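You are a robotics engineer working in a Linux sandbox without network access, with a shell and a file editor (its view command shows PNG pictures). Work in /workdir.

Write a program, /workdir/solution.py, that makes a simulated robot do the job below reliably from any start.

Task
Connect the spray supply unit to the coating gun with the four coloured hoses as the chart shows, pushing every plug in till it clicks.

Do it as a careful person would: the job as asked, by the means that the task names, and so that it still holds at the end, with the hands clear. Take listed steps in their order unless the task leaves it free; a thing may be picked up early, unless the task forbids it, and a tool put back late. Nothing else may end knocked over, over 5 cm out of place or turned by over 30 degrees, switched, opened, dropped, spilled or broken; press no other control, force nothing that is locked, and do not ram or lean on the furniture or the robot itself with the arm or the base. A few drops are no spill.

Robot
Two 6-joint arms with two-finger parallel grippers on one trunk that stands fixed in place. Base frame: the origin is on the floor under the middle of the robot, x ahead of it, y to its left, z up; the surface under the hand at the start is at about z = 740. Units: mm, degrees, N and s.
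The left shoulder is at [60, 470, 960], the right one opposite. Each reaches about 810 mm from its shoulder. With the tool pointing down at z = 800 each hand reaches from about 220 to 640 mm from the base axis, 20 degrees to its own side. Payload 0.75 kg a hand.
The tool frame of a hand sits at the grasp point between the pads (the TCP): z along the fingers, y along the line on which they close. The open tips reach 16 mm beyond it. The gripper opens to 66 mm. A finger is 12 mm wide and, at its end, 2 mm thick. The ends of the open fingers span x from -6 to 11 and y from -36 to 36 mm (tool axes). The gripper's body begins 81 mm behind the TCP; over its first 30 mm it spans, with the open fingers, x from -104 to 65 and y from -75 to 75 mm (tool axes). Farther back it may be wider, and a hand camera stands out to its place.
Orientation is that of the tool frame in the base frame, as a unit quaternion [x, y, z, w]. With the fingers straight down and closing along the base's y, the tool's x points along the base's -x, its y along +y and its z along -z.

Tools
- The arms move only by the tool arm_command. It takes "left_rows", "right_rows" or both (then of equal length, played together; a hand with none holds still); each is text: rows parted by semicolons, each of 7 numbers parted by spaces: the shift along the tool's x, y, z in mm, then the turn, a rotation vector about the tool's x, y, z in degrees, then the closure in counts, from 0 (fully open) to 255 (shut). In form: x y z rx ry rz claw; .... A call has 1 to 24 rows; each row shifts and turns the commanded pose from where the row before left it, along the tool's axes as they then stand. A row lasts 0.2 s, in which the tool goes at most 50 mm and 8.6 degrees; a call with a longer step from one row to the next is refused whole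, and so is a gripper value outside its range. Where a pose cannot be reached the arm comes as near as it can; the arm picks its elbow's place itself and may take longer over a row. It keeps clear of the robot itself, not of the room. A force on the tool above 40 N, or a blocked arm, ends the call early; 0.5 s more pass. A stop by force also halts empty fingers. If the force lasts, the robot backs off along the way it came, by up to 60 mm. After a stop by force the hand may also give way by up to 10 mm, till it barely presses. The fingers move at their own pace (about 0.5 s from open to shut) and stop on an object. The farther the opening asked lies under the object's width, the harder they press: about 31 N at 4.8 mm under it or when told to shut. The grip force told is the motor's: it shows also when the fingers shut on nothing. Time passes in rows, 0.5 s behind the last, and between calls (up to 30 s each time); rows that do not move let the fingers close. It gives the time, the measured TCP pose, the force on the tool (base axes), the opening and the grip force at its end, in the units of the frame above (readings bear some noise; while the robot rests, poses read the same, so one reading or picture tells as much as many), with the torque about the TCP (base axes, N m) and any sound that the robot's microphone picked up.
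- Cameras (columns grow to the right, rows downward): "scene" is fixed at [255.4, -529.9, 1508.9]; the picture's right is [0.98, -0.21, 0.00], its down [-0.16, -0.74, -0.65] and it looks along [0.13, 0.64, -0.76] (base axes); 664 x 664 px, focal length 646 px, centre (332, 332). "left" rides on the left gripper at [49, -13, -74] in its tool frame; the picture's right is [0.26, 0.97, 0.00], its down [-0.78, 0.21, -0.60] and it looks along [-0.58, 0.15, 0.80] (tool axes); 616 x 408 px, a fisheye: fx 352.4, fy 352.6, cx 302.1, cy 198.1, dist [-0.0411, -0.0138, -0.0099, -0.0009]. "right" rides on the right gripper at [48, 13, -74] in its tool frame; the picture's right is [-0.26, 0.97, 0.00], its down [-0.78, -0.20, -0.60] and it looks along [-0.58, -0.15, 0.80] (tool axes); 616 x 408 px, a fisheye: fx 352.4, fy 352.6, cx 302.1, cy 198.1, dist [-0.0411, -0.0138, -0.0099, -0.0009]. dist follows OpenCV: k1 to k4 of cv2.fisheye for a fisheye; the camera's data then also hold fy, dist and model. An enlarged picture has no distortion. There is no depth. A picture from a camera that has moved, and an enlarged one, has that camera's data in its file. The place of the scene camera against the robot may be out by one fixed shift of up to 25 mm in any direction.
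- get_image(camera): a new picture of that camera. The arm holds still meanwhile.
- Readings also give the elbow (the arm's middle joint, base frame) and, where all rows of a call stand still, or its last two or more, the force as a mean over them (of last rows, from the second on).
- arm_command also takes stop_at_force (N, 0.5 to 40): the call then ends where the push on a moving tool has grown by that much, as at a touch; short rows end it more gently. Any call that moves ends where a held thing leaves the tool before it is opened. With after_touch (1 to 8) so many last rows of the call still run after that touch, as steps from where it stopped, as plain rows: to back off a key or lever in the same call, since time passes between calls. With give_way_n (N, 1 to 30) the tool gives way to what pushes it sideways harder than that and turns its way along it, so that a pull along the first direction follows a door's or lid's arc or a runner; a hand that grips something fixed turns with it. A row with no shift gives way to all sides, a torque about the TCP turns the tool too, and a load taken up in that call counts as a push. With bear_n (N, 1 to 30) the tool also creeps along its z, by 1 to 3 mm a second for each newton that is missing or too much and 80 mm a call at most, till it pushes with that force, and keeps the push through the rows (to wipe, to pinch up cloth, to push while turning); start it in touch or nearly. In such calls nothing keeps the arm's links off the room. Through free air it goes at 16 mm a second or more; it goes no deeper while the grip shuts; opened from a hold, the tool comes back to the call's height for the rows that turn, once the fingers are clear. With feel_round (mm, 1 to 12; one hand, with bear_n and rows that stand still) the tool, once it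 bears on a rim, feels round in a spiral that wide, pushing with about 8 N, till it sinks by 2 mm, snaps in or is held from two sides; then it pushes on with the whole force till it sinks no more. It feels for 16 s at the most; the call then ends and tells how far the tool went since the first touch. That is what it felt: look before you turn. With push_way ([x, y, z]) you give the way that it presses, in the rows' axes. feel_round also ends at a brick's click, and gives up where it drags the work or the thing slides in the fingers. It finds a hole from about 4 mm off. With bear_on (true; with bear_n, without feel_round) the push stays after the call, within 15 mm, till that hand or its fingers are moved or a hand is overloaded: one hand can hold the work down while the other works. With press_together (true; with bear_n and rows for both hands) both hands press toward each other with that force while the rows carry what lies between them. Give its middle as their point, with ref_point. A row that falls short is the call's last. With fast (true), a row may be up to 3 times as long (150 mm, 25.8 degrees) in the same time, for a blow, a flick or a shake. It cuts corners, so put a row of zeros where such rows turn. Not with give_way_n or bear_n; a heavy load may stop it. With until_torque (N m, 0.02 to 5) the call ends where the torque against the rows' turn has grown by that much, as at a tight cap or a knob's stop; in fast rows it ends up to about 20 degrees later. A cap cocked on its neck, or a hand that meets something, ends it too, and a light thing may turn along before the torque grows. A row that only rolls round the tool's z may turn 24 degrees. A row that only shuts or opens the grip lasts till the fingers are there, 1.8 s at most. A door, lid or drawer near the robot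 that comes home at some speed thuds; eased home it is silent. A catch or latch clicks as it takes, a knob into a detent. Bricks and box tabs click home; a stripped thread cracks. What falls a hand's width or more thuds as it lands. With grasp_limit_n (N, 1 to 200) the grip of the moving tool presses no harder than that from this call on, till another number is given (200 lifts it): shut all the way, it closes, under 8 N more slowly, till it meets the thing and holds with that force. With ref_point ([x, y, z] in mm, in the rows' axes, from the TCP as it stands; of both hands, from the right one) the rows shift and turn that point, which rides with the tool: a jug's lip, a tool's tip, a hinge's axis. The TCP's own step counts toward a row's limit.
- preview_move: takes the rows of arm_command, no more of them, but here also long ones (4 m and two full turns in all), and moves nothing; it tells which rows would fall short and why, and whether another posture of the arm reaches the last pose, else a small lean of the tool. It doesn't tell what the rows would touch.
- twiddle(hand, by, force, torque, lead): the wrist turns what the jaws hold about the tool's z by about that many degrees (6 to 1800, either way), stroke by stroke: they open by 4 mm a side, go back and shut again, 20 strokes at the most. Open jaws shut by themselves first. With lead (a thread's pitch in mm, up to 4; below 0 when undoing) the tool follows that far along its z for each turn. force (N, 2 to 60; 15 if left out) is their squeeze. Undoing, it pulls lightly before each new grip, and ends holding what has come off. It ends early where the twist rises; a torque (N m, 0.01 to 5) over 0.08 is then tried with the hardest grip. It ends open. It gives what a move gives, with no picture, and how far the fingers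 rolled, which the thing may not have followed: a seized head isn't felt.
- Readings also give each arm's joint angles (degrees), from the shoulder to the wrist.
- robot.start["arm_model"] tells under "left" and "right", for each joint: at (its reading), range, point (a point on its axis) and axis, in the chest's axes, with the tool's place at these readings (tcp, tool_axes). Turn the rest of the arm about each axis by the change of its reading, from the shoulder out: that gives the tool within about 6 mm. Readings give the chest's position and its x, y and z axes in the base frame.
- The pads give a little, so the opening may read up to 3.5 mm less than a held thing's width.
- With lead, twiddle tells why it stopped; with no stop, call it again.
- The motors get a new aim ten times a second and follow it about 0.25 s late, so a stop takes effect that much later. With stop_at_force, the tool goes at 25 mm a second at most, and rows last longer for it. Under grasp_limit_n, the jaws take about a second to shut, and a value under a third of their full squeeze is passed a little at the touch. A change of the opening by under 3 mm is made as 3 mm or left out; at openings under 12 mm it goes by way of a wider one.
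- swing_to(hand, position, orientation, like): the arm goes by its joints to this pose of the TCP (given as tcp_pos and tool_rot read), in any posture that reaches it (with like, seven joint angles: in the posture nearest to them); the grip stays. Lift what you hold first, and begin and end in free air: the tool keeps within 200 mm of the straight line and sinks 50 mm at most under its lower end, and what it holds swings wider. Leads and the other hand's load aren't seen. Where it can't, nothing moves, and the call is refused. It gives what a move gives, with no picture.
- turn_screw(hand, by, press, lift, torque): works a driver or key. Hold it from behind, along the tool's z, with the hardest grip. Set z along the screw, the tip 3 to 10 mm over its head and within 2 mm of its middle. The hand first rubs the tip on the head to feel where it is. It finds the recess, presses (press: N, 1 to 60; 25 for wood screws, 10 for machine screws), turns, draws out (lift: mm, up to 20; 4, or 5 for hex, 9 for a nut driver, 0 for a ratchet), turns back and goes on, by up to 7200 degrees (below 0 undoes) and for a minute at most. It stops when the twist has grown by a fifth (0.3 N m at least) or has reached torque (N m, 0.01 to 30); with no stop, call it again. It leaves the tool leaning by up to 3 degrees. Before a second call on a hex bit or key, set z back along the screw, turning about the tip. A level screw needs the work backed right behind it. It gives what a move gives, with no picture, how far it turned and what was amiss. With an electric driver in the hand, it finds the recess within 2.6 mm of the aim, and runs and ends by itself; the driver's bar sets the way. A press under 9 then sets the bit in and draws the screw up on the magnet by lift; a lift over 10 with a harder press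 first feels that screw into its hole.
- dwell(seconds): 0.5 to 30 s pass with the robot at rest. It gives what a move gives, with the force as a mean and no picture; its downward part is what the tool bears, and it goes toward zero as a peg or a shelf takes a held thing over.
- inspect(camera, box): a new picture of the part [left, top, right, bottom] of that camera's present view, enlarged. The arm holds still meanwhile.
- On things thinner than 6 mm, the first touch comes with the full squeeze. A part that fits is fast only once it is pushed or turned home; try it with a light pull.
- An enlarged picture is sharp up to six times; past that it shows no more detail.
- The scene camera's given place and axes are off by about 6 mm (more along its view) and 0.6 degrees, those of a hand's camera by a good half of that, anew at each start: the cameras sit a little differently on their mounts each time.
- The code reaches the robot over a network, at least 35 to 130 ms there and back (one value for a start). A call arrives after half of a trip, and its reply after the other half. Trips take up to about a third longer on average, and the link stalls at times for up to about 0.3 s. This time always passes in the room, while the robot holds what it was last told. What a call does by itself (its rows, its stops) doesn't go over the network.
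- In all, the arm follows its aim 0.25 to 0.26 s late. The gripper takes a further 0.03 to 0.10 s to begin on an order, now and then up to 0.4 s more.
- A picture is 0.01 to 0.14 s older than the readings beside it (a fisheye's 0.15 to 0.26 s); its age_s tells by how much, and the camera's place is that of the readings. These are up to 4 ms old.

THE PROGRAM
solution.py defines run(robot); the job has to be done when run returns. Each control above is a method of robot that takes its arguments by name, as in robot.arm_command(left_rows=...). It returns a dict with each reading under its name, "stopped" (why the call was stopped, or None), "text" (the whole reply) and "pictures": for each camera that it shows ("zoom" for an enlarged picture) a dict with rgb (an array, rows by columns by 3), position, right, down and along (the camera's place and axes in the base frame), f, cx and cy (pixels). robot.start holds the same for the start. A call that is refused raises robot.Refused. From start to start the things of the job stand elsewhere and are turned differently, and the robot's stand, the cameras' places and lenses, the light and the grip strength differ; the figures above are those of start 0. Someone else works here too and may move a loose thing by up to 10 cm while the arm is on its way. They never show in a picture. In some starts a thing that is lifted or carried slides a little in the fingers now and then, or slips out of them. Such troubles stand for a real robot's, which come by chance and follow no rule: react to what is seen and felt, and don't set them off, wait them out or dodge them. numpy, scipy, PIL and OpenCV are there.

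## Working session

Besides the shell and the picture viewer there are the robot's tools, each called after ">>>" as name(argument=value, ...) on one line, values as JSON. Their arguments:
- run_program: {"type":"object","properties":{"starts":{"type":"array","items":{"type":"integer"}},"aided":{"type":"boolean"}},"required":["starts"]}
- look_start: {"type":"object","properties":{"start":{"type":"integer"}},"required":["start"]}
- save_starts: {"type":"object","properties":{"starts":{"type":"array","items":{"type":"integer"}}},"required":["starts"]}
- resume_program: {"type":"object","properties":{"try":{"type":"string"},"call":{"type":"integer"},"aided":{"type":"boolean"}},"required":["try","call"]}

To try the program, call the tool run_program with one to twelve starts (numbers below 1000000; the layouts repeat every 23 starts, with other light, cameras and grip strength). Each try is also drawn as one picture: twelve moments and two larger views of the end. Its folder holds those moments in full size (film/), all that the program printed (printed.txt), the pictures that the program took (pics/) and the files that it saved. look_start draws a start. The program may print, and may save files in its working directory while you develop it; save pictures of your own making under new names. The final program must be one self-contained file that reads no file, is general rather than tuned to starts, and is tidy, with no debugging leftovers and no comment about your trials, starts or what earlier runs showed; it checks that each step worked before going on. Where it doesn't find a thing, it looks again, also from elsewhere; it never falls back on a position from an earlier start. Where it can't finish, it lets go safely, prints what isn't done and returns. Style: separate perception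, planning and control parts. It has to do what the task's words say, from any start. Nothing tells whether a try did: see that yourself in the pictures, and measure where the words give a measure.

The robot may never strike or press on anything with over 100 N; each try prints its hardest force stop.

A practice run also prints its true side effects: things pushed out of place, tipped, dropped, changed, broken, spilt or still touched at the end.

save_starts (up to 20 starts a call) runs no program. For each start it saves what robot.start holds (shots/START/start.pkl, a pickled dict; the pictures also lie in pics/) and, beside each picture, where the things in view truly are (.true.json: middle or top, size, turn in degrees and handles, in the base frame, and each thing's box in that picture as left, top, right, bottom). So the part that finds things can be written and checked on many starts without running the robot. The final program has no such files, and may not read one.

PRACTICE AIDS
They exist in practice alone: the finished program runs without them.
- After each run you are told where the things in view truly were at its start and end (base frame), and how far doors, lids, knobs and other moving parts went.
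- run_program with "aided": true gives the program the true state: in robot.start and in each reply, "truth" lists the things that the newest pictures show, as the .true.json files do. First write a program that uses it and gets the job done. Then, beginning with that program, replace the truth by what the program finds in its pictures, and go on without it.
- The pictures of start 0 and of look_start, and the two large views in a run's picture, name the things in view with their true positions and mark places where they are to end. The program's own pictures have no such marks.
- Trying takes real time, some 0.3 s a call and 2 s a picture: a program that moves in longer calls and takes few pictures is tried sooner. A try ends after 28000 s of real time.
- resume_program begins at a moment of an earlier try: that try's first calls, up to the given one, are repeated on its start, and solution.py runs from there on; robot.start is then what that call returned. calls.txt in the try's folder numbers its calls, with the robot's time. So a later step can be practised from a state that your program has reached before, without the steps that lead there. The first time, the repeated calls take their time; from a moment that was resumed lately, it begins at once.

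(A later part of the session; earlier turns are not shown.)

```bash
cd /workdir && cat parts/00_head.py parts/10_vision.py
```

```text
"""Connects the spray supply unit to the coating gun with four hoses, as the chart shows.

The file has three parts. Perception finds sockets, plugs and the chart in the pictures of the hand
cameras. Planning chooses hands, grasps and paths. Control moves the arms and checks every step.
Lengths are in mm and angles in degrees.
"""
import copy
import itertools
import re
from contextlib import suppress
from dataclasses import dataclass, field, replace
from functools import cached_property

import cv2
import numpy as np
from scipy.optimize import least_squares, linear_sum_assignment
from scipy.spatial.transform import Rotation

# The bench and the two units. The units face the robot; each has a row of four sockets.
TABLE = 740.0
SOCKET_Z = TABLE + 50.5
SOCKET_PITCH = 46.0
RING_RADIUS = {'supply': 10.3, 'gun': 10.12}  # the ring's dark rim shows only on the light face
UNIT_HALF_WIDTH = 107.0
UNIT_DEPTH = 110.0
UNIT_HEIGHT = {'supply': 110.0, 'gun': 90.0}
UNIT_TOP_LOAD = {'supply': (12.0, 125.0), 'gun': (15.0, 135.0)}  # gauges, gun: set back by, height

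# A plug, in its own frame: the origin is the middle of the hexagon, x points to the tip.
HEX_RADIUS = 8.5
HEX_HALF = 12.8
PLUG_HALF = 23.0
FERRULE_END = 4.25
SEAT = 10.8  # from the middle of a plug that is home to the front of the socket's ring
HOSE_LENGTH = 470.0
COLOURS = ('blue', 'yellow', 'red', 'white')

# The gripper, in the tool frame.
TIP_Z = 16.0
TIP_X = (-1.3, 9.0)
FULL_OPENING = 66.0

X_AXIS, Y_AXIS, Z_AXIS = np.eye(3)


def unit_vector(v):
    return v / np.maximum(np.linalg.norm(v, axis=-1, keepdims=True), 1e-9)


def turn(vector):
    return Rotation.from_rotvec(vector, degrees=True).as_matrix()


def turn_of(matrix):
    return Rotation.from_matrix(matrix).as_rotvec(degrees=True)


def grid(*axes):
    return np.stack(np.meshgrid(*axes, indexing='ij'), -1).reshape(-1, len(axes)).astype(float)


@dataclass(frozen=True, eq=False)
class Pose:
    """A place and an orientation, or a stack of them."""
    p: np.ndarray
    R: np.ndarray = field(default_factory=lambda: np.eye(3))

    def __matmul__(self, other):
        return Pose(self.p + other.p @ self.R.T, self.R @ other.R)

    def inverse(self):
        return Pose(-self.p @ self.R, self.R.T)

    def place(self, points):
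        return points @ np.swapaxes(self.R, -1, -2) + (self.p if self.p.ndim == 1 else self.p[:, None])

    def local(self, points):
        return (points - self.p) @ self.R

    def shifted(self, by):
        return Pose(self.p + by, self.R)

    def varied(self, change):
        """The pose after a shift, then a yaw, pitch and roll, all in its own axes."""
        change = np.asarray(change, float)
        return self @ Pose(change[..., :3], Rotation.from_euler('ZYX', change[..., 3:], degrees=True).as_matrix())

    @property
    def heading(self):
        return np.degrees(np.arctan2(self.R[1, 0], self.R[0, 0]))

    @property
    def tilt(self):
        return np.degrees(np.arcsin(self.R[2, 0]))


@dataclass(frozen=True, eq=False)
class Box:
    """A block whose sides lie along the base axes."""
    low: np.ndarray
    high: np.ndarray

    def distance(self, points):
        gap = np.maximum(self.low - points, points - self.high)
        return np.linalg.norm(np.maximum(gap, 0), axis=-1) + np.minimum(gap.max(-1), 0)

    def planes(self, margin=0.0):
        return np.vstack([np.eye(3), -np.eye(3)]), np.r_[self.high, -self.low] + margin


# ======================================================================================================
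# Perception
# ======================================================================================================

def ramp(value, low, high):
    return np.clip((value - low) / (high - low), 0, 1)


def sample(image, pixels):
    """The image's values at these pixels, which may come in an array of any shape."""
    flat = pixels.reshape(-1, 2).astype(np.float32)
    padded = np.resize(flat, (len(flat) // 1000 + 1, 1000, 2)) if len(flat) else np.zeros((1, 1, 2), np.float32)
    values = cv2.remap(image, padded, None, cv2.INTER_LINEAR, borderMode=cv2.BORDER_REPLICATE)
    return values.reshape(-1, *image.shape[2:])[:len(flat)].reshape(pixels.shape[:-1] + image.shape[2:])


def hidden_by(planes, eye, points):
    """Whether the line from the eye to each point passes through the convex body inside the planes."""
    normals, offsets = planes
    room = offsets - normals @ eye
    rate = (points - eye) @ normals.T
    at = room / np.where(np.abs(rate) < 1e-9, 1e-9, rate)
    return np.where(rate < 0, at, 0).max(-1).clip(0) < np.where(rate >= 0, at, 1).min(-1).clip(None, 1)


def finger_planes(opening, side, margin):
    """One finger as a wedge, in the tool frame; side is +1 or -1."""
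    normals = np.array([[0, 0, 1], [0, -side, -0.105], [0, side, 0.46], [-1, 0, 0.39], [1, 0, 0.34], [0, 0, -1]])
    at_tip = np.array([0, -opening / 2, opening / 2 + 2, -TIP_X[0], TIP_X[1], TIP_Z + 62])
    return normals, at_tip + normals[:, 2] * TIP_Z + margin


class View:
    """A picture of a hand camera, with the poses of that camera and of its hand."""

    def __init__(self, picture, hand, mount, opening, joints=None):
        self.picture, self.hand, self.mount, self.opening, self.joints = picture, hand, mount, opening, joints
        self.rgb = picture['rgb']
        self.camera = hand @ mount
        self.eye = self.camera.p
        self.focal = np.array([picture['f'], picture.get('fy', picture['f'])])
        self.centre = np.array([picture['cx'], picture['cy']])
        self.bend = np.r_[picture['dist'][::-1], 1] if picture.get('model') == 'fisheye' else None

    def from_hand(self, hand):
        return View(self.picture, hand, self.mount, self.opening, self.joints)

    def project(self, points):
        local = self.camera.local(points)
        if self.bend is None:
            return local[..., :2] / np.maximum(local[..., 2:], 1) * self.focal + self.centre
        angle = np.minimum(np.arctan2(np.hypot(local[..., :1], local[..., 1:2]), local[..., 2:]), 1.3)
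        return unit_vector(local[..., :2]) * angle * np.polyval(self.bend, angle ** 2) * self.focal + self.centre

    def ray(self, pixels):
        flat = (np.asarray(pixels, float) - self.centre) / self.focal
        angle = radius = np.linalg.norm(flat, axis=-1, keepdims=True)
        if self.bend is None:
            angle = np.arctan(radius)
        else:
            for _ in range(8):
                angle = np.minimum(radius / np.polyval(self.bend, angle ** 2), 1.3)
        return np.concatenate([unit_vector(flat) * np.sin(angle), np.cos(angle)], -1) @ self.camera.R.T

    def at_height(self, pixels, z):
        ray = self.ray(pixels)
        return self.eye + ray * (z - self.eye[2]) / np.minimum(ray[..., 2:], -1e-3)

    def scale(self, point):
        """Pixels to a millimetre at the point."""
        return self.focal[0] / np.linalg.norm(point - self.eye)

    def shows(self, points, boxes=(), margin=1.0):
        """Whether each point is in the picture, and not behind a finger or one of the boxes."""
        pixels = self.project(points)
        seen = ((pixels > 2) & (pixels < np.array(self.rgb.shape[1::-1]) - 3)).all(-1)
        for side in (1, -1):
            seen &= ~hidden_by(finger_planes(self.opening, side, margin), self.mount.p, self.hand.local(points))
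        for box in boxes:
            seen &= ~hidden_by(box.planes(), self.eye, points)
        return seen

    @cached_property
    def tone(self):
        return cv2.GaussianBlur(np.sqrt(self.rgb.astype(np.float32) / 255 + 0.02), (0, 0), 1.0)

    @cached_property
    def goldness(self):
        red, green, blue = cv2.split(cv2.GaussianBlur(self.rgb.astype(np.float32), (0, 0), 0.7))
        return (np.minimum(red, green) - blue) / (green + 20)

    @cached_property
    def colours(self):
        """For each hose colour, how much each pixel looks like it, from 0 to 1. Brass counts as yellow."""
        red, green, blue = cv2.split(cv2.GaussianBlur(self.rgb.astype(np.float32), (0, 0), 0.7))
        darkest = np.minimum(np.minimum(red, green), blue)
        glare = ramp(darkest, 105, 130)
        yellower, redder = np.minimum(red, green) - blue, red - np.maximum(green, blue)
        maps = {'yellow': np.maximum(ramp(self.goldness, 0.2, 0.42), glare * ramp(yellower, 30, 48))
                * ramp(green / (red + 1), 0.45, 0.6),
                'red': np.maximum(ramp(redder / (red + 20), 0.25, 0.42), glare * ramp(redder, 17, 30)),
                'blue': np.maximum(ramp((blue - np.maximum(green, 1.25 * red)) / (blue + 20), 0.1, 0.25),
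                                   glare * ramp(blue - red, 15, 27) * ramp(blue - green, 5, 15))}
        tint = 1 - darkest / (np.maximum(np.maximum(red, green), blue) + 1)
        size = int(np.clip(36 * self.focal[0] / (self.eye[2] - TABLE), 15, 401))
        ground = cv2.morphologyEx(darkest, cv2.MORPH_OPEN, np.ones((size, size), np.uint8))
        ground = np.maximum(ground, 0.75 * np.median(darkest[green > 1.12 * red + 3].tolist() or [80]))
        maps['white'] = (ramp(darkest / ground, 1.15, 1.45) * ramp(tint, 0.24, 0.15) * ramp(green / (red + 1), 1.2, 1.1)
                         * (1 - np.maximum(maps['red'], maps['blue'])))
        return maps


# ----- Fitting outlines to the edges in a picture

def line(start, end, count):
    """Points along a straight edge, clear of its ends, with their tangents."""
    start, end = np.asarray(start, float), np.asarray(end, float)
    along = np.linspace(0.1, 0.9, count)[:, None]
    return np.hstack([start + along * (end - start), np.tile(unit_vector(end - start), (count, 1))])


def arc(centre, radius, first, second, angles):
    """Points along a circle, with their tangents."""
    cos, sin = np.cos(np.radians(angles))[:, None], np.sin(np.radians(angles))[:, None]
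    return np.hstack([centre + radius * (cos * first + sin * second), cos * second - sin * first])


def projected_outline(view, pose, outline):
    pixels = view.project(pose.place(outline[:, :3]))
    along = unit_vector(view.project(pose.place(outline[:, :3] + 0.1 * outline[:, 3:])) - pixels)
    return pixels, along[..., ::-1] * [-1, 1]


def nearest_edges(image, pixels, normals, reach, faint):
    """How far along each normal the likeliest edge lies, in pixels, and its strength from 0 to 1."""
    steps = np.arange(-reach - 2, reach + 2.01, 0.5)
    tangents = normals[:, None, ::-1] * [1, -1]
    rows = pixels[:, None] + normals[:, None] * steps[:, None]
    values = sum(sample(image, rows + side * tangents) for side in (-2, 0, 2)) / 3
    rise = np.linalg.norm(values[:, 6:] - values[:, :-6], axis=2)
    offsets = (steps[6:] + steps[:-6])[1:-1] / 2
    before, here, after = rise[:, :-2], rise[:, 1:-1], rise[:, 2:]
    strength = ((here >= before) & (here >= after)) * here ** 2 / (here ** 2 + faint ** 2)
    best = np.arange(len(pixels)), (strength * np.exp(-(offsets / reach) ** 2)).argmax(1)
    bend = np.minimum(before[best] - 2 * here[best] + after[best], -1e-6)
    return offsets[best[1]] + np.clip(0.25 * (before[best] - after[best]) / bend, -0.5, 0.5), strength[best]


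def fit_outline(view, outline_at, prior, spread, change, reaches, faint=0.035):
    """Moves an outline onto the picture's edges.

    The pose is the prior after a change (see Pose.varied) whose parts are expected within spread.
    outline_at(pose) gives the edges that can be seen; reaches tells how far to look in each round, in mm.
    An edge with the contrast faint counts half. Returns the pose and the share of the outline that lies on edges.
    """
    change, spread = np.array(change, float), np.array(spread, float)
    scale = view.scale(prior.p)
    support = 0.0
    for reach in np.maximum(np.array(reaches) * scale, 1.5):
        outline = outline_at(prior.varied(change))
        if len(outline) < 12:
            return prior, 0.0
        pixels, normals = projected_outline(view, prior.varied(change), outline)
        offsets, strength = nearest_edges(view.tone, pixels, normals, reach, faint)
        targets = pixels + normals * offsets[:, None]
        noise = max(reach / 4, 0.5)
        for _ in range(4):
            trials = prior.varied(change + np.vstack([np.zeros(6), 0.01 * np.eye(6)]))
            misses = ((view.project(trials.place(outline[:, :3])) - targets) * normals).sum(-1) / noise
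            slopes = (misses[1:] - misses[0]) / 0.01
            weights = 0.5 * strength / (1 + misses[0] ** 2)
            change -= np.linalg.solve((slopes * weights) @ slopes.T + np.diag(spread ** -2),
                                      (slopes * weights) @ misses[0] + change / spread ** 2)
        support = np.mean(strength * np.exp(-(misses[0] * noise / max(0.15 * scale, 1.0)) ** 2))
    return prior.varied(change), support


# ----- The camera's place on the hand

def fingertip_outline(opening, side):
    """The edges of the fingertips that the camera sees; it sits on the side -side of the tool's y."""
    (front, back), half = TIP_X, opening / 2
    edges = [line((back, side * half, TIP_Z), (back + 6.3, side * half, TIP_Z - 20), 10),
             line((back, -side * (half + 1), TIP_Z), (back + 4.4, -side * (half + 2.4), TIP_Z - 14), 10)]
    for y in (half, -half):
        edges += [line((back, y, TIP_Z), (front, y, TIP_Z), 8),
                  line((front, y, TIP_Z), (front - 2.8, y, TIP_Z - 14), 10)]
    return np.vstack(edges)


def measure_mount(views):
    """The camera's true pose in the tool frame, from where the open fingertips show in the views."""
    mount = views[0].mount
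    outline = fingertip_outline(views[0].opening, -np.sign(mount.p[1]))
    own = [View(view.picture, Pose(np.zeros(3)), mount, view.opening) for view in views]
    shifts = grid(*[np.arange(-9, 9.1, 0.75)] * 3)
    normals = projected_outline(own[0], own[0].hand, outline)[1]
    pixels = own[0].project(outline[:, :3] + shifts[:, None])
    score = 0
    for view in own:
        rise = np.linalg.norm(sample(view.tone, pixels + 2 * normals) - sample(view.tone, pixels - 2 * normals), axis=-1)
        score = score + (rise / (rise + 0.05)).mean(1)
    start = np.r_[shifts[score.argmax()], 0, 0, 0]
    fits = [fit_outline(view, lambda pose: outline, view.hand, [4, 4, 4, 0.01, 0.01, 0.01], start, [1, 0.7, 0.5])
            for view in own]
    best = max(support for _, support in fits)
    return mount.shifted(-np.median([pose.p for pose, support in fits if support > 0.8 * best], axis=0))


# ----- Sockets

def nothing(points):
    return np.zeros(points.shape[:-1], bool)


def find_rings(view, centre, half_size, hidden=nothing):
    """The brass rings of the sockets, as points in the upright plane through centre, the clearest first."""
    ys, zs = (np.arange(-half, half + 0.1) for half in half_size)
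    points = centre + grid([0], ys, zs).reshape(len(ys), len(zs), 3)
    seen = view.shows(points) & ~hidden(points)
    pixels = view.project(points)
    gold, light = sample(view.goldness, pixels).clip(0, 0.6), sample(view.tone[..., 0], pixels)
    radius = np.hypot(*np.mgrid[-18:19, -18:19])

    def mean(image, inner, outer):
        kernel = ((radius >= inner) & (radius <= outer)).astype(np.float32)
        share, total = (cv2.filter2D(part.astype(np.float32), -1, kernel / kernel.sum(), borderType=cv2.BORDER_CONSTANT)
                        for part in (seen, image * seen))
        return total / np.maximum(share, 1e-3), share

    (hole, hole_seen), (ring, ring_seen) = mean(light, 0, 2.3), mean(light, 5.5, 9)
    score = (mean(gold, 5.5, 9)[0] - mean(gold, 14, 17)[0]) * (0.4 + ramp(hole / (ring + 0.01), 1, 0.5)) * (hole < 0.97 * ring)
    score = (score * (hole_seen > 0.5) * (ring_seen > 0.5)).astype(np.float32)
    peaks = (score > 0.11) & (score == cv2.dilate(score, np.ones((25, 25), np.uint8)))
    return points[peaks][np.argsort(-score[peaks])]


def fit_ring(view, guess, radius, spread, hidden=nothing):
    """The middle of a socket's ring, ranged by its size, and how well the ring's outline fits."""
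    circle = arc(np.zeros(3), radius, Y_AXIS, Z_AXIS, np.arange(0, 360, 3.0))

    def outline_at(pose):
        points = pose.place(circle[:, :3])
        return circle[view.shows(points) & ~hidden(points)]

    pose, support = fit_outline(view, outline_at, Pose(guess), [*spread, 1, 1, 0.1], np.zeros(6),
                                [2, 1.4, 1, 0.7, 0.6], faint=0.15)
    return pose.p, support


# ----- Plugs

def lying(place, heading):
    return Pose(np.array(place, float), turn([0, 0, heading]))


def round_plug(plug, margin):
    """The corners of a block round the plug."""
    return plug.place(grid([-1, 1], [-1, 1], [-1, 1]) * (np.array([PLUG_HALF, HEX_RADIUS, 0]) + margin * np.array([1, 1, 0.5])))


def behind_plug(view, plug):
    """A test for whether the plug hides points from the view."""
    half = np.array([PLUG_HALF - 4, HEX_RADIUS, HEX_RADIUS])
    planes = Box(-half - 8 * X_AXIS, half - 5 * X_AXIS).planes(0.7)
    return lambda points: hidden_by(planes, plug.local(view.eye), plug.local(points))


def plug_match(view, colour, poses, boxes=()):
    """How well the picture's colours fit a plug in each of a stack of poses, from about 0 to 1."""
    axis, sight = poses.R[:, :, 0], unit_vector(poses.p - view.eye)
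    side = np.cross(axis, sight)
    sin = np.linalg.norm(side, axis=1, keepdims=True).clip(0.25)
    side, bulge = side / sin, np.sqrt(1 - sin ** 2) / sin
    from_behind = (axis * sight).sum(1, keepdims=True) > 0

    def seen_as(name, along, across):
        along = np.broadcast_to(along, (len(axis), np.shape(along)[-1]))
        points = (poses.p[:, None, None] + along[:, :, None, None] * axis[:, None, None]
                  + np.array(across)[:, None] * side[:, None, None]).reshape(len(axis), -1, 3)
        seen = view.shows(points, boxes, margin=0.5)
        values = sample(view.colours[name], view.project(points))
        return ((values * seen).sum(1) + 0.3) / (seen.sum(1) + 0.6), seen.mean(1)

    front = HEX_HALF + 6.5 * bulge
    rear = np.where(from_behind, -HEX_HALF + 7.5 * bulge, -HEX_HALF - 6.5 * bulge)
    body, shown = seen_as(colour, rear + 2 + np.linspace(0, 1, 6) * (front - rear - 4), [-5.5, -2.5, 0, 2.5, 5.5])
    beside = seen_as(colour, np.linspace(-9, 11, 5), [-11.5, -10, 10, 11.5])[0]
    ahead = seen_as(colour, front + np.array([2.5, 5]) / sin, [-6, -4.5, 4.5, 6])[0]
    neck = seen_as(colour, np.minimum(rear, -HEX_HALF - 5 * bulge) - [5, 8], [-8.5, -7.5, 7.5, 8.5])[0]
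    ferrule = seen_as('yellow', np.minimum(rear, -HEX_HALF + 3 * bulge) - [2.5, 4.5, 6.5], [-2.5, 0, 2.5])[0]
    hose = seen_as(colour, np.array([-27, -31, -35]), [-2, 0, 2])[0]
    return (body * (0.4 + 0.4 * ferrule + 0.2 * hose) - 0.4 * beside - 0.3 * ahead - 0.1 * neck) * ramp(shown, 0.3, 0.7)


def best_match(view, colour, prior, spread, boxes=(), rounds=5):
    """Narrows a random search round the prior. Returns the best change (see Pose.varied) and its match."""
    rng = np.random.default_rng(0)
    spread = np.array(spread, float)
    middle, width = np.zeros(6), spread
    for _ in range(rounds):
        changes = middle + width * rng.standard_normal((300, 6))
        scores = plug_match(view, colour, prior.varied(changes), boxes) - 0.01 * ((changes / spread) ** 2).sum(1)
        elite = changes[np.argsort(-scores)[:25]]
        middle, width = elite.mean(0), elite.std(0) + 0.08 * spread
    return middle, plug_match(view, colour, prior.varied(middle[None]), boxes)[0]


def find_plugs(view, colour, boxes, area=lambda places: True):
    """The plugs of this colour that lie on the table in the area, roughly: (pose, match), the clearest first."""
    thickness = cv2.distanceTransform((view.colours[colour] > 0.5).astype(np.uint8), cv2.DIST_L2, 5)
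    thickness = cv2.GaussianBlur(thickness, (0, 0), 1.5)
    pixels = np.argwhere((thickness > 2) & (thickness == cv2.dilate(thickness, np.ones((7, 7), np.uint8))))
    places = view.at_height(pixels[:, ::-1], TABLE + HEX_RADIUS)
    ranges = np.linalg.norm(places - view.eye, axis=1)
    radii = thickness[tuple(pixels.T)] * ranges / view.focal[0]
    likely = (radii > 4.6) & (radii < 15) & (ranges < 2 * (view.eye[2] - TABLE) + 60)
    likely &= view.shows(places, boxes) & area(places)
    starts = grid([-4, 0, 4], [-4, 0, 4], [0], np.arange(0, 360, 15), [0], [0])
    found, tried = [], []
    for place in places[likely][np.argsort(-radii[likely])]:
        if len(tried) == 10 or any(np.linalg.norm(place - other) < 12 for other in tried):
            continue
        tried.append(place)
        scores = plug_match(view, colour, Pose(place).varied(starts), boxes)
        if scores.max() > 0.3:
            prior = Pose(place).varied(starts[scores.argmax()])
            change, match = best_match(view, colour, prior, [4, 3, 0.5, 10, 1, 0.1], boxes, rounds=4)
            found.append((prior.varied(change), match))
    found.sort(key=lambda plug: -plug[1])
    return [(pose, match) for k, (pose, match) in enumerate(found)
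            if match > 0.55 and all(np.linalg.norm(pose.p - other.p) > 25 for other, _ in found[:k])]


def seated(socket):
    """The pose of a plug that is home in the socket."""
    return Pose(socket - SEAT * X_AXIS)


def find_in_socket(view, colour, socket, boxes):
    """Like find_plugs, for a plug that sticks in the socket, home or not."""
    prior = seated(socket - 3 * X_AXIS)
    change, match = best_match(view, colour, prior, [4, 3, 2, 4, 5, 0.1], boxes)
    return [(prior.varied(change), match)] if match > 0.55 and np.abs(change[:3]).max() < 11 else []


def plug_outline(view, pose):
    """The edges of the hexagon and of the ferrule's end that the view shows."""
    eye = pose.local(view.eye)
    angles = np.radians(np.arange(0, 360, 60))
    corners = HEX_RADIUS * np.c_[0 * angles, np.sin(angles), np.cos(angles)]
    middles = (corners + np.roll(corners, -1, 0)) / 2
    facing = ((eye - middles) * middles).sum(1) > 0
    half = HEX_HALF * X_AXIS
    edges = []
    for k, corner in enumerate(corners):
        if facing[k] or facing[k - 1]:
            edges.append(line(corner - half, corner + half, 12))
        if facing[k]:
            edges += [line(corner + end, corners[(k + 1) % 6] + end, 7) for end in (half, -half)]
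    up = unit_vector(eye * [0, 1, 1])
    edges.append(arc(-(PLUG_HALF - 0.4) * X_AXIS, FERRULE_END, up, np.cross(X_AXIS, up), np.linspace(-70, 70, 10)))
    edges = np.vstack(edges)
    return edges[view.shows(pose.place(edges[:, :3]), margin=0.4)]


def fit_plug(view, colour, prior, spread, boxes=()):
    """The exact pose of a plug near the prior, how well its edges fit and how well its colours do."""
    spread = np.r_[spread, 1e3]
    rough = best_match(view, colour, prior, np.r_[spread[:5], 0.1], boxes)[0]
    fits = []
    for start, roll in itertools.product((rough[:5], np.zeros(5)), (0, 15, 30, 45)):
        pose, support = fit_outline(view, lambda at: plug_outline(view, at), prior, spread, np.r_[start, roll],
                                    [2.5, 2, 1.4, 1, 0.6, 0.4])
        fits.append((pose, support, plug_match(view, colour, pose.varied(np.zeros((1, 6))), boxes)[0]))
    return max(fits, key=lambda fit: fit[1] + 0.5 * fit[2])
```

```bash
cd /workdir && cat parts/12_bench.py parts/20_plan.py
```

```text
def clutter(view, colour, plug, boxes):
    """What else lies round a plug: points on the tops of the other hoses and plugs."""
    steps = np.arange(-64, 64.1, 1.0)
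    level = lying([*plug.p[:2], plug.p[2] - 3], plug.heading)
    local = grid(steps, steps, [0]).reshape(len(steps), len(steps), 3)
    points = level.place(local)
    body = Box(np.array([-PLUG_HALF, -HEX_RADIUS, -HEX_RADIUS]), np.array([PLUG_HALF, HEX_RADIUS, HEX_RADIUS]))
    seen = view.shows(points, boxes) & ~hidden_by(body.planes(1.0), plug.local(view.eye), plug.local(points))
    own_hose = (local[..., 0] < -15) & (np.abs(local[..., 1]) < 3 - 0.2 * local[..., 0])
    pixels = view.project(points)
    found = []
    for name, image in view.colours.items():
        covered = (sample(image, pixels) > 0.6) & seen & ~(own_hose & (name == colour))
        inside = cv2.distanceTransform(covered.astype(np.uint8), cv2.DIST_L2, 3)
        thick = cv2.dilate((inside > 6).astype(np.uint8), np.ones((9, 9), np.uint8))
        top = np.where(thick, np.minimum(6 + 2 * inside, 15), np.minimum(3 + 2 * inside, 7)) - 4.5
        found.append((points + top[..., None] * Z_AXIS)[::2, ::2][inside[::2, ::2] > 1.2])
    return np.vstack(found)


def socket_row(view, unit):
    """The longest row of the unit's sockets in the view, from left to right. The supply unit has the light face."""
    found = []
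    for ahead in (140, 175, 220, 275, 340):
        rings = find_rings(view, np.array([view.eye[0] + ahead, view.eye[1], SOCKET_Z]), (300, 80))
        found += [ring for ring in view.at_height(view.project(rings), SOCKET_Z)
                  if 0.8 < (ring[0] - view.eye[0]) / ahead < 1.25 and all(np.linalg.norm(ring - other) > 15 for other in found)]
    rings = []
    for ring in sorted(found, key=lambda point: -point[1]):
        light, beside = (np.median(sample(view.tone[..., 1], view.project(ring + grid([0], ys, [-2, 0, 2]))))
                         for ys in ([-7, 7], [-20, 20]))
        if (beside > 0.88 * light) == (unit == 'supply'):
            rings.append(ring)
    rows = []
    for ring in rings:
        row = next((row for row in rows if abs(row[-1][1] - ring[1] - SOCKET_PITCH) < 6
                    and abs(row[-1][0] - ring[0]) < 11), None)
        if row is None:
            rows.append([ring])
        else:
            row.append(ring)
    return np.array(max(rows, key=len, default=[]))


def known_rings(view, sockets):
    """Which of a row of sockets the view shows, and where."""
    rings = find_rings(view, sockets.mean(0), (115, 45))[:6]
    if not len(rings):
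        return [], []
    offsets = (rings[:, None] - sockets).reshape(-1, 3)
    gaps = np.linalg.norm(rings[:, None] - sockets - offsets[:, None, None], axis=-1)
    best = gaps[np.argmax((gaps < 6).sum((1, 2)) - np.linalg.norm(offsets, axis=1) / 40)]
    indices = np.flatnonzero(best.min(0) < 6)
    return indices, rings[best.argmin(0)[indices]]


def sharpened(view, rings, unit):
    """The rings' places after a fit of their outlines, where that fits."""
    fits = [fit_ring(view, ring, RING_RADIUS[unit], [6, 6, 6]) for ring in rings]
    return np.array([place if support > 0.4 else ring for ring, (place, support) in zip(rings, fits)])


class Bench:
    """Where the two units stand, and how each arm truly lies against its readings."""
    ERRORS = np.array([1.2, 0.8, 1.2, 3.5, 2, 2.5, 1.5, 1.5, 2, 0.35, 0.35, 0.35])  # see Chain.corrected

    def __init__(self, start):
        self.middles = {}
        self.chains = {side: Chain(start, side) for side in ('left', 'right')}
        self.sightings = []

    def socket(self, unit, index):
        return np.array([*self.middles[unit], SOCKET_Z]) + np.multiply.outer(1.5 - index, SOCKET_PITCH * Y_AXIS)

    def boxes(self):
        boxes = []
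        for unit, (x, y) in self.middles.items():
            for set_back, height in ((0, UNIT_HEIGHT[unit]), UNIT_TOP_LOAD[unit]):
                boxes.append(Box(np.array([x + set_back, y - UNIT_HALF_WIDTH + set_back, TABLE - 50]),
                                 np.array([x + UNIT_DEPTH, y + UNIT_HALF_WIDTH - set_back, TABLE + height])))
        return boxes

    def add_rings(self, side, view, unit, indices, rings):
        """Takes in some of a unit's rings as a hand saw them (all of them the first time), and fits everything anew."""
        self.middles.setdefault(unit, rings.mean(0)[:2])
        self.sightings.append((side, view, unit, np.array(indices), view.project(rings)))
        units, given = list(self.middles), [chain.given for chain in self.chains.values()]
        count = 2 * len(self.ERRORS)

        def misses(values):
            errors = values[:count].reshape(2, -1) * self.ERRORS
            self.chains = {chain.side: chain.corrected(error) for chain, error in zip(given, errors)}
            self.middles = dict(zip(units, values[count:].reshape(-1, 2)))
            parts = [values[:count]]
            for seen_by, seen, name, sockets, pixels in self.sightings:
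                moved = seen.from_hand(self.chains[seen_by].forward(seen.joints)[0])
                miss = moved.project(self.socket(name, sockets)) - pixels
                parts += [(miss - miss.mean(0)).ravel() / 0.5, miss.mean(0) / 0.9]
            return np.concatenate(parts)

        first = np.r_[np.zeros(count), np.ravel([self.middles[name] for name in units])]
        rough = least_squares(misses, first).x
        misses(least_squares(misses, rough, loss='soft_l1', f_scale=2.0).x)


# ======================================================================================================
# Planning
# ======================================================================================================

def tool_axes(yaw, pitch, roll=0.0):
    """The tool's orientation. At yaw 0 a held plug points ahead; pitch leans the fingertips that way."""
    angles = np.stack(np.broadcast_arrays(yaw, roll, np.negative(pitch)), -1)
    return Rotation.from_euler('ZXY', angles, degrees=True).as_matrix() * [-1, 1, -1]


def body_room(hands):
    """How far the hand stays from where the robot would stop it to spare its own stand."""
    stand = Box(np.array([-400, -700, 0.0]), np.array([125, 700, 810.0]))
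    return (stand.distance(hands.place(np.array([[-16, 0, -117.0], [-12, 0, -39]]))) - [128, 95]).min(-1)


class Chain:
    """The joints of one arm."""
    MOVING = [0, 1, 3, 4, 5, 6]
    MARGIN = np.array([8, 5, 8, 8, 8, 4])
    LONGEST_REACH = 580.0  # from the shoulder to the wrist; farther out, friction swamps the force reading
    SHORTEST_REACH = 205.0
    HAND_LENGTH = 200.0

    def __init__(self, start, side):
        model = start['arm_model'][side]
        chest = Pose(np.array(start['chest position'], float), np.array(start['chest axes'], float).T)
        self.side = side
        self.outward = 1 if side == 'left' else -1
        self.rest = np.array(model['at'], float)[self.MOVING]
        self.limits = np.array(model['range'], float)[self.MOVING]
        self.points = chest.place(np.array(model['point'], float)[self.MOVING])
        self.axes = unit_vector(np.array(model['axis'], float)[self.MOVING] @ chest.R.T)
        self.tool = chest @ Pose(np.array(model['tcp'], float),
                                 Rotation.from_matrix(np.transpose(model['tool_axes'])).as_matrix())
        self.shoulder = np.array([60, self.outward * 470, 960.0])
        self.limits[4, 0] = 7  # a straight wrist has no hold on the tool's way
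        self.given = self

    def corrected(self, errors):
        """The chain as it truly is: errors holds those of the six joints' zeros, and the tool's shift and turn."""
        true = copy.copy(self.given)
        true.rest = self.given.rest - errors[:6]
        true.tool = self.given.tool @ Pose(errors[6:9], turn(errors[9:]))
        return true

    def forward(self, joints):
        """The tool's pose, and how it changes with each joint."""
        link, axes, points = Pose(np.zeros(3)), [], []
        for axis, point, angle in zip(self.axes, self.points, np.radians(joints - self.rest)):
            axes.append(link.R @ axis)
            points.append(link.place(point))
            swing = cv2.Rodrigues(axis * angle)[0]
            link = link @ Pose(point - swing @ point, swing)
        tool = link @ self.tool
        return tool, np.hstack([np.cross(axes, tool.p - np.array(points)), self.HAND_LENGTH * np.array(axes)]).T

    def solve(self, pose, joints):
        """The joint angles for a pose, nearest to the given ones, and by how much they miss it."""
        for _ in range(25):
            tool, slopes = self.forward(joints)
            error = np.r_[pose.p - tool.p, self.HAND_LENGTH * cv2.Rodrigues(pose.R @ tool.R.T)[0].ravel()]
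            miss = np.linalg.norm(error)
            if miss < 0.01:
                break
            step = slopes.T @ np.linalg.solve(slopes @ slopes.T + min(4 * miss, 400) * np.eye(6), error)
            joints = joints + np.degrees(step) * min(1, 0.3 / np.abs(step).max())
        return joints, miss

    def angles(self, pose):
        """Yaw, pitch and roll of the tool, with the yaw in the range that this wrist can turn through."""
        yaw, roll, pitch = Rotation.from_matrix(pose.R * [-1, 1, -1]).as_euler('ZXY', degrees=True)
        lowest = -180 - 40 * self.outward
        return np.array([(yaw - lowest) % 360 + lowest, -pitch, roll])

    def between(self, start, end, stride):
        """Poses from start to end, at most a stride and 7 degrees apart."""
        first, last = self.angles(start), self.angles(end)
        count = int(max(np.linalg.norm(end.p - start.p) / stride, np.abs(last - first).sum() / 7)) + 1
        return [Pose(start.p + (end.p - start.p) * part, tool_axes(*(first + (last - first) * part)))
                for part in np.arange(1, count + 1) / count]

    def stretch(self, pose):
        return np.linalg.norm(pose.p - self.HAND_LENGTH * pose.R[..., 2] - self.shoulder, axis=-1)

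    def strain(self, hands):
        """A cost for poses near the ends of the arm's range."""
        stretch = self.stretch(hands)
        return (0.04 * np.clip(stretch - 525, 0, None) + 0.1 * np.clip(30 - body_room(hands), 0, None)
                + 100 * ((stretch > self.LONGEST_REACH - 5) | (stretch < self.SHORTEST_REACH) | (body_room(hands) < 3)))

    def reaches(self, pose):
        if not self.SHORTEST_REACH < self.stretch(pose) < self.LONGEST_REACH:
            return False
        joints = self.rest
        for waypoint in self.between(self.tool, pose, 1e3)[::-6][::-1]:
            joints, miss = self.solve(waypoint, joints)
        return (miss < 1 and body_room(self.given.forward(joints)[0]) > 12
                and np.all((joints > self.limits[:, 0] + self.MARGIN) & (joints < self.limits[:, 1] - self.MARGIN)))


def hand_points(opening):
    """Points on the fingers, the rail, the camera and the motor, in the tool frame."""
    parts = [grid([-26, 0, 26], np.linspace(-76, 76, 17), [-72, -102]),
             grid([-45, -70, -95, -120], [-30, 0, 30], [-90, -140]),
             grid([45, 68], [-28, 0, 28], [-68, -100]),
             grid([-42, 42], [-42, 42], [-130, -165, -200])]
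    for height in (0, 4, 9, 16, 24, 34, 44, 54, 64, 74):
        rise = min(height, 64)
        outer = opening / 2 + 2 + min(0.44 * height, 25)
        parts.append(grid(np.linspace(TIP_X[0] - 1 - 0.38 * rise, TIP_X[1] + 1 + 0.34 * rise, 3),
                          [-outer, -opening / 2, opening / 2, outer], [TIP_Z - height]))
    return np.vstack(parts)


def clearance(hands, opening, boxes):
    """How far the hand stays from the boxes, in each of a stack of poses. Errors grow from the tips up."""
    points = hand_points(opening)
    doubt = 0.03 * (TIP_Z - points[:, 2])
    placed = hands.place(points)
    return np.min([np.full(len(placed), 100.0)] + [(box.distance(placed) - doubt).min(-1) for box in boxes], axis=0)


def stacked(poses):
    return Pose(np.array([pose.p for pose in poses]), np.array([pose.R for pose in poses]))


def backed(hand, by):
    return hand.shifted(-by * hand.R[:, 2])


def viewpoint(chain, mount, target, distance, ways, boxes):
    """The first pose of these (yaw, pitch) that the arm reaches, with the target between the fingers; or None."""
    for yaw, pitch in ways:
        axes = tool_axes(yaw, pitch)
        hand = Pose(target - axes @ mount.place(distance * Z_AXIS), axes)
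        if hand.p[2] > TABLE + 70 and clearance(stacked([hand]), FULL_OPENING, boxes) > 20 and chain.reaches(hand):
            return hand
    return None


def inward(chain, pitch, yaws=(0, 15, 30, 45, 60)):
    """Ways to look at something from the front, turning ever more to the other arm's side."""
    return [(-yaw * chain.outward, pitch + lean) for yaw in yaws for lean in (0, 12, -12, 24)]


def downward(heading):
    """Ways to look down at something, the steepest first, turned as near as may be to the heading."""
    return sorted(itertools.product(range(-120, 121, 30), (-10, 2, 14, 26)),
                  key=lambda way: way[1] + 0.1 * abs(way[0] - heading))


def route(chain, start, goal, opening, boxes):
    """Waypoints from start to goal: straight if they are close, otherwise up, over and down."""
    wanted = min(12, clearance(stacked([start, goal]), opening, boxes).min() - 1)
    near = np.linalg.norm(goal.p - start.p) < 60 and np.abs(chain.angles(goal) - chain.angles(start)).max() < 30
    for height in [0] * int(near) + [TABLE + 100, TABLE + 130, TABLE + 160]:
        ends = [end.shifted(-unit_vector(end.R[:, 2] - Z_AXIS) * 1.03 * max(height - end.p[2], 0)) for end in (start, goal)]
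        stops = [start, *ends, goal]
        path = [pose for a, b in zip(stops, stops[1:]) for pose in chain.between(a, b, 12)]
        if clearance(stacked(path), opening, boxes).min() >= wanted:
            break
    return [stop for stop, last in zip(stops[1:], stops) if stop is goal or np.linalg.norm(stop.p - last.p) > 1]


def plug_box(socket):
    return Box(socket - [SEAT + PLUG_HALF, HEX_RADIUS, HEX_RADIUS], socket + [0, HEX_RADIUS, HEX_RADIUS])


@dataclass(frozen=True)
class Grasp:
    """A way to take a lying plug: by its hexagon, or by its hose right behind the ferrule."""
    skew: float
    pitch: float
    roll: float
    along: float
    opening: float

    @property
    def on_hose(self):
        return self.along < -PLUG_HALF

    @property
    def width(self):
        return 8.0 if self.on_hose else 18.0

    @cached_property
    def hand(self):
        """The hand's pose in the plug's frame as the fingers meet it, with their tips just over the table."""
        axes = tool_axes(self.skew, self.pitch, self.roll)
        pad = np.array([np.mean(TIP_X), 0, TIP_Z])
        corners = grid(TIP_X, [-self.width / 2 - 1, self.width / 2 + 1], [TIP_Z]) - pad
        depth = ((corners @ axes.T)[:, 2].min() + 7.8) / -axes[2, 2]
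        return Pose(self.along * X_AXIS - axes @ (pad - depth * Z_AXIS), axes)

    @cached_property
    def depth(self):
        return TIP_Z - self.hand.local(self.along * X_AXIS)[2]

    @cached_property
    def upright(self):
        """The hand's pose in the plug's frame once the plug lies square in the fingers, and they stand level."""
        hand = replace(self, skew=180 * (self.skew == 180)).hand
        return Pose(np.zeros(3), turn([-np.degrees(np.arctan(hand.R[2, 1] / hand.R[1, 1])), 0, 0])) @ hand

    @property
    def rise(self):
        """How much farther back a rolled hand has to stay while its fingers are open."""
        return (self.opening - self.width) / 2 * np.tan(np.radians(abs(self.roll)))


def either_way(*values):
    return sorted({sign * value for value in values for sign in (1, -1)})


USUAL_GRASP = Grasp(0, 26, 0, -3, 28)
PLUGGING_GRASPS = [Grasp(*values) for values in itertools.product(
    either_way(0, 10, 20), (22, 15, 30, 38), either_way(0, 10, 18), (-3, -7, 2), (28, 22))]
SHIFTING_GRASPS = [Grasp(*values) for values in itertools.chain(
    itertools.product((0, 15, -15, 180), either_way(0, 15), either_way(0, 15, 25), either_way(0, 7), (26, 22)),
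    itertools.product((0, 15, -15, 180), either_way(0, 15), either_way(0, 20, 30, 38), (-31,), (15,)))]


def grasp_costs(grasps, plug, obstacles, boxes):
    """The hand's pose for each grasp, and a cost that grows with the risk of missing or of touching something."""
    level = lying(plug.p, plug.heading)
    hands = level @ stacked([backed(grasp.hand, grasp.rise) for grasp in grasps])
    costs = np.array([abs(grasp.skew) % 180 * (0.3 if grasp.opening < 25 else 0.12) + 0.08 * abs(grasp.roll)
                      + 2 * max((3 if grasp.on_hose else 5.5) - grasp.depth, 0) ** 2 + (grasp.opening < 25) + 2 * (grasp.skew == 180)
                      + 3 * grasp.on_hose for grasp in grasps])
    openings = np.array([grasp.opening for grasp in grasps])
    for opening in set(openings):
        some = openings == opening
        chosen = Pose(hands.p[some], hands.R[some])
        room = clearance(chosen, opening, boxes)
        costs[some] += 0.25 * np.clip(7 - room, 0, None) ** 2
        local = np.einsum('gpi,gij->gpj', obstacles - chosen.p[:, None], chosen.R)
        local[..., 1] = np.abs(local[..., 1])
        normals, offsets = (np.delete(part, 1, 0) for part in finger_planes(opening, 1, 1.0))
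        costs[some] += 0.5 * (offsets - local @ normals.T).min(-1, initial=3).clip(0).sum(1)
    return hands, costs


def plugging_pose(grip, socket, roll, short=0.0, lean=(0, 0)):
    """The hand's pose that holds the plug in the socket, or so much short of it; grip is the hand in the plug's frame.

    A plug jams when it is a few degrees askew. Its tip is raised a little, since the push will lower it;
    lean raises it further and turns it to the left.
    """
    axes = turn([0, -2 - lean[0], lean[1]])
    return Pose(socket - short * X_AXIS, axes) @ Pose(-SEAT * X_AXIS, turn([roll, 0, 0])) @ grip


def best_roll(chain, grip, socket, boxes):
    """The roll about the plug's axis that suits the arm best for plugging, and its cost."""
    upright = -chain.angles(grip)[2]
    leans = np.arange(-40, 41, 5.0)
    hands = stacked([plugging_pose(grip, socket, upright + lean) for lean in leans])
    costs = 0.0015 * leans ** 2 + 1.3 * chain.strain(hands) + 0.25 * np.clip(5 - clearance(hands, 24, boxes), 0, None) ** 2
    return upright + leans[costs.argmin()], costs.min()


@dataclass(frozen=True, eq=False)
class Plan:
    side: str
    grasp: Grasp
    hand: Pose
    cost: float
    plugs_in: bool


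def cheapest(chain, grasps, hands, costs, plugs_in):
    costs = costs + chain.strain(hands)
    return [Plan(chain.side, grasps[k], Pose(hands.p[k], hands.R[k]), costs[k], plugs_in)
            for k in np.argsort(costs)[:150] if costs[k] < 80]


def plugging_plans(chain, plug, obstacles, socket, boxes):
    """Grasps with which this arm might take the plug and push it into the socket."""
    hands, costs = grasp_costs(PLUGGING_GRASPS, plug, obstacles, boxes)
    plugging = {}
    for k, grasp in enumerate(PLUGGING_GRASPS):
        key = grasp.pitch, grasp.along
        if key not in plugging:
            held = replace(grasp, skew=0, pitch=grasp.pitch - plug.tilt, roll=0)
            plugging[key] = (best_roll(chain, held.hand, socket, boxes)[1] + 0.06 * abs(held.pitch - 22)
                             + 0.15 * abs(held.along + 3))
        costs[k] += plugging[key]
    return cheapest(chain, PLUGGING_GRASPS, hands, costs, True)


def shifting_plans(chain, plug, obstacles, boxes):
    """Grasps with which this arm might move the plug to a better place."""
    hands, costs = grasp_costs(SHIFTING_GRASPS, plug, obstacles, boxes)
    costs += [0.05 * abs(grasp.pitch) + 0.1 * abs(grasp.along) * (not grasp.on_hose) for grasp in SHIFTING_GRASPS]
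    return cheapest(chain, SHIFTING_GRASPS, hands, costs, False)


@dataclass(eq=False)
class Link:
    """One end of a hose, and the socket that it belongs in."""
    colour: str
    unit: str
    index: int
    socket: np.ndarray
    place: np.ndarray  # where its plug was last seen, or is first looked for
    other: 'Link' = None
    plug: Pose = None
    done: bool = False
    tries: int = 0
    shifts: int = 0
    handicaps: dict = field(default_factory=lambda: {'left': 0.0, 'right': 0.0})

    def __str__(self):
        return f'{self.colour} hose to socket {self.index + 1} of the {self.unit} unit'

    @property
    def outward(self):
        """The way along y that leads away from the other unit."""
        return 1 if self.unit == 'supply' else -1

    @property
    def in_socket(self):
        return self.plug is not None and self.plug.p[2] > SOCKET_Z - 15

    def covers(self, place):
        """Whether the hose, once plugged in, hangs over the place."""
        angles = np.radians(np.arange(0, 91, 10))
        bow = self.socket[:2] - np.c_[36 + 165 * np.sin(angles), self.outward * 130 * (1 - np.cos(angles))]
        return np.linalg.norm(bow - place[:2], axis=1).min() < 45


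def lateness(link, links):
    """The link with the least lateness goes next.

    Hoses near the table's edge go first and are finished at once, before others can sweep them off it.
    No hose should come to hang over a plug that is still to be taken.
    """
    buried = sum(link.covers(each.place) for each in links if each is not link and not each.done)
    cost = link.place[0] + 250 * buried + 150 * max(link.tries - link.shifts - 1, 0)
    if link.other.done:
        return cost - 150
    dragged = np.array([link.other.place[0], link.socket[1] - link.outward * (HOSE_LENGTH - 65)])
    return cost + 0.4 * abs(dragged[1] - link.other.place[1]) + 250 * any(each.covers(dragged) for each in links if each.done)


def plan_spot(chains, carrier, link, grasp, view, boxes):
    """A clear place that the carrier reaches with the link's plug, and from which an arm can plug it in; or None.

    The place lies well away from the table's edge, and where the hose is drawn out rather than pushed into a bow.
    """
    plug, socket = link.plug, link.socket
    heading = link.outward * np.clip((link.outward * plug.heading + 90) % 360 - 90, 55, 90)
    places = grid(socket[0] - np.arange(70, 170, 15), plug.p[1] + np.arange(-200, 201, 20), [TABLE + HEX_RADIUS])
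    points = places[:, None] + grid(np.arange(-30, 31, 4), np.arange(-24, 25, 4), [-3]) @ turn([0, 0, heading]).T
    covered = np.max([sample(image, view.project(points)) for image in view.colours.values()], axis=0)
    beyond = link.outward * (places[:, 1] - socket[1])
    costs = (60 * np.where(view.shows(points), covered, 0.12).mean(1) + 0.015 * np.linalg.norm(places - plug.p, axis=1)
             + 0.1 * np.clip(beyond - max(abs(plug.p[1] - socket[1]), 100), 0, None) + 0.03 * np.clip(60 - beyond, 0, None)
             + link.other.done * 0.3 * np.clip(np.linalg.norm(places - link.other.socket, axis=1) - 440, 0, None))
    spots = [lying(place, heading) for place in places]
    hands, next_hands = (stacked([spot @ hand for spot in spots]) for hand in (grasp.upright, USUAL_GRASP.hand))
    costs += carrier.strain(hands) + 100 * (clearance(hands, grasp.opening, boxes) < 10)
    pluggers = [chain for chain in chains if best_roll(chain, USUAL_GRASP.hand, socket, [])[1] < 50]
    costs += np.min([chain.strain(next_hands) for chain in pluggers or chains], axis=0).clip(0, 20)
    costs += 0.3 * np.clip(15 - clearance(next_hands, USUAL_GRASP.opening, boxes), 0, None)
    for k in np.argsort(costs)[:80]:
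        hand = spots[k] @ grasp.upright
        if costs[k] < 100 and carrier.reaches(hand) and carrier.reaches(backed(hand, 70)):
            return spots[k]
    return None
```

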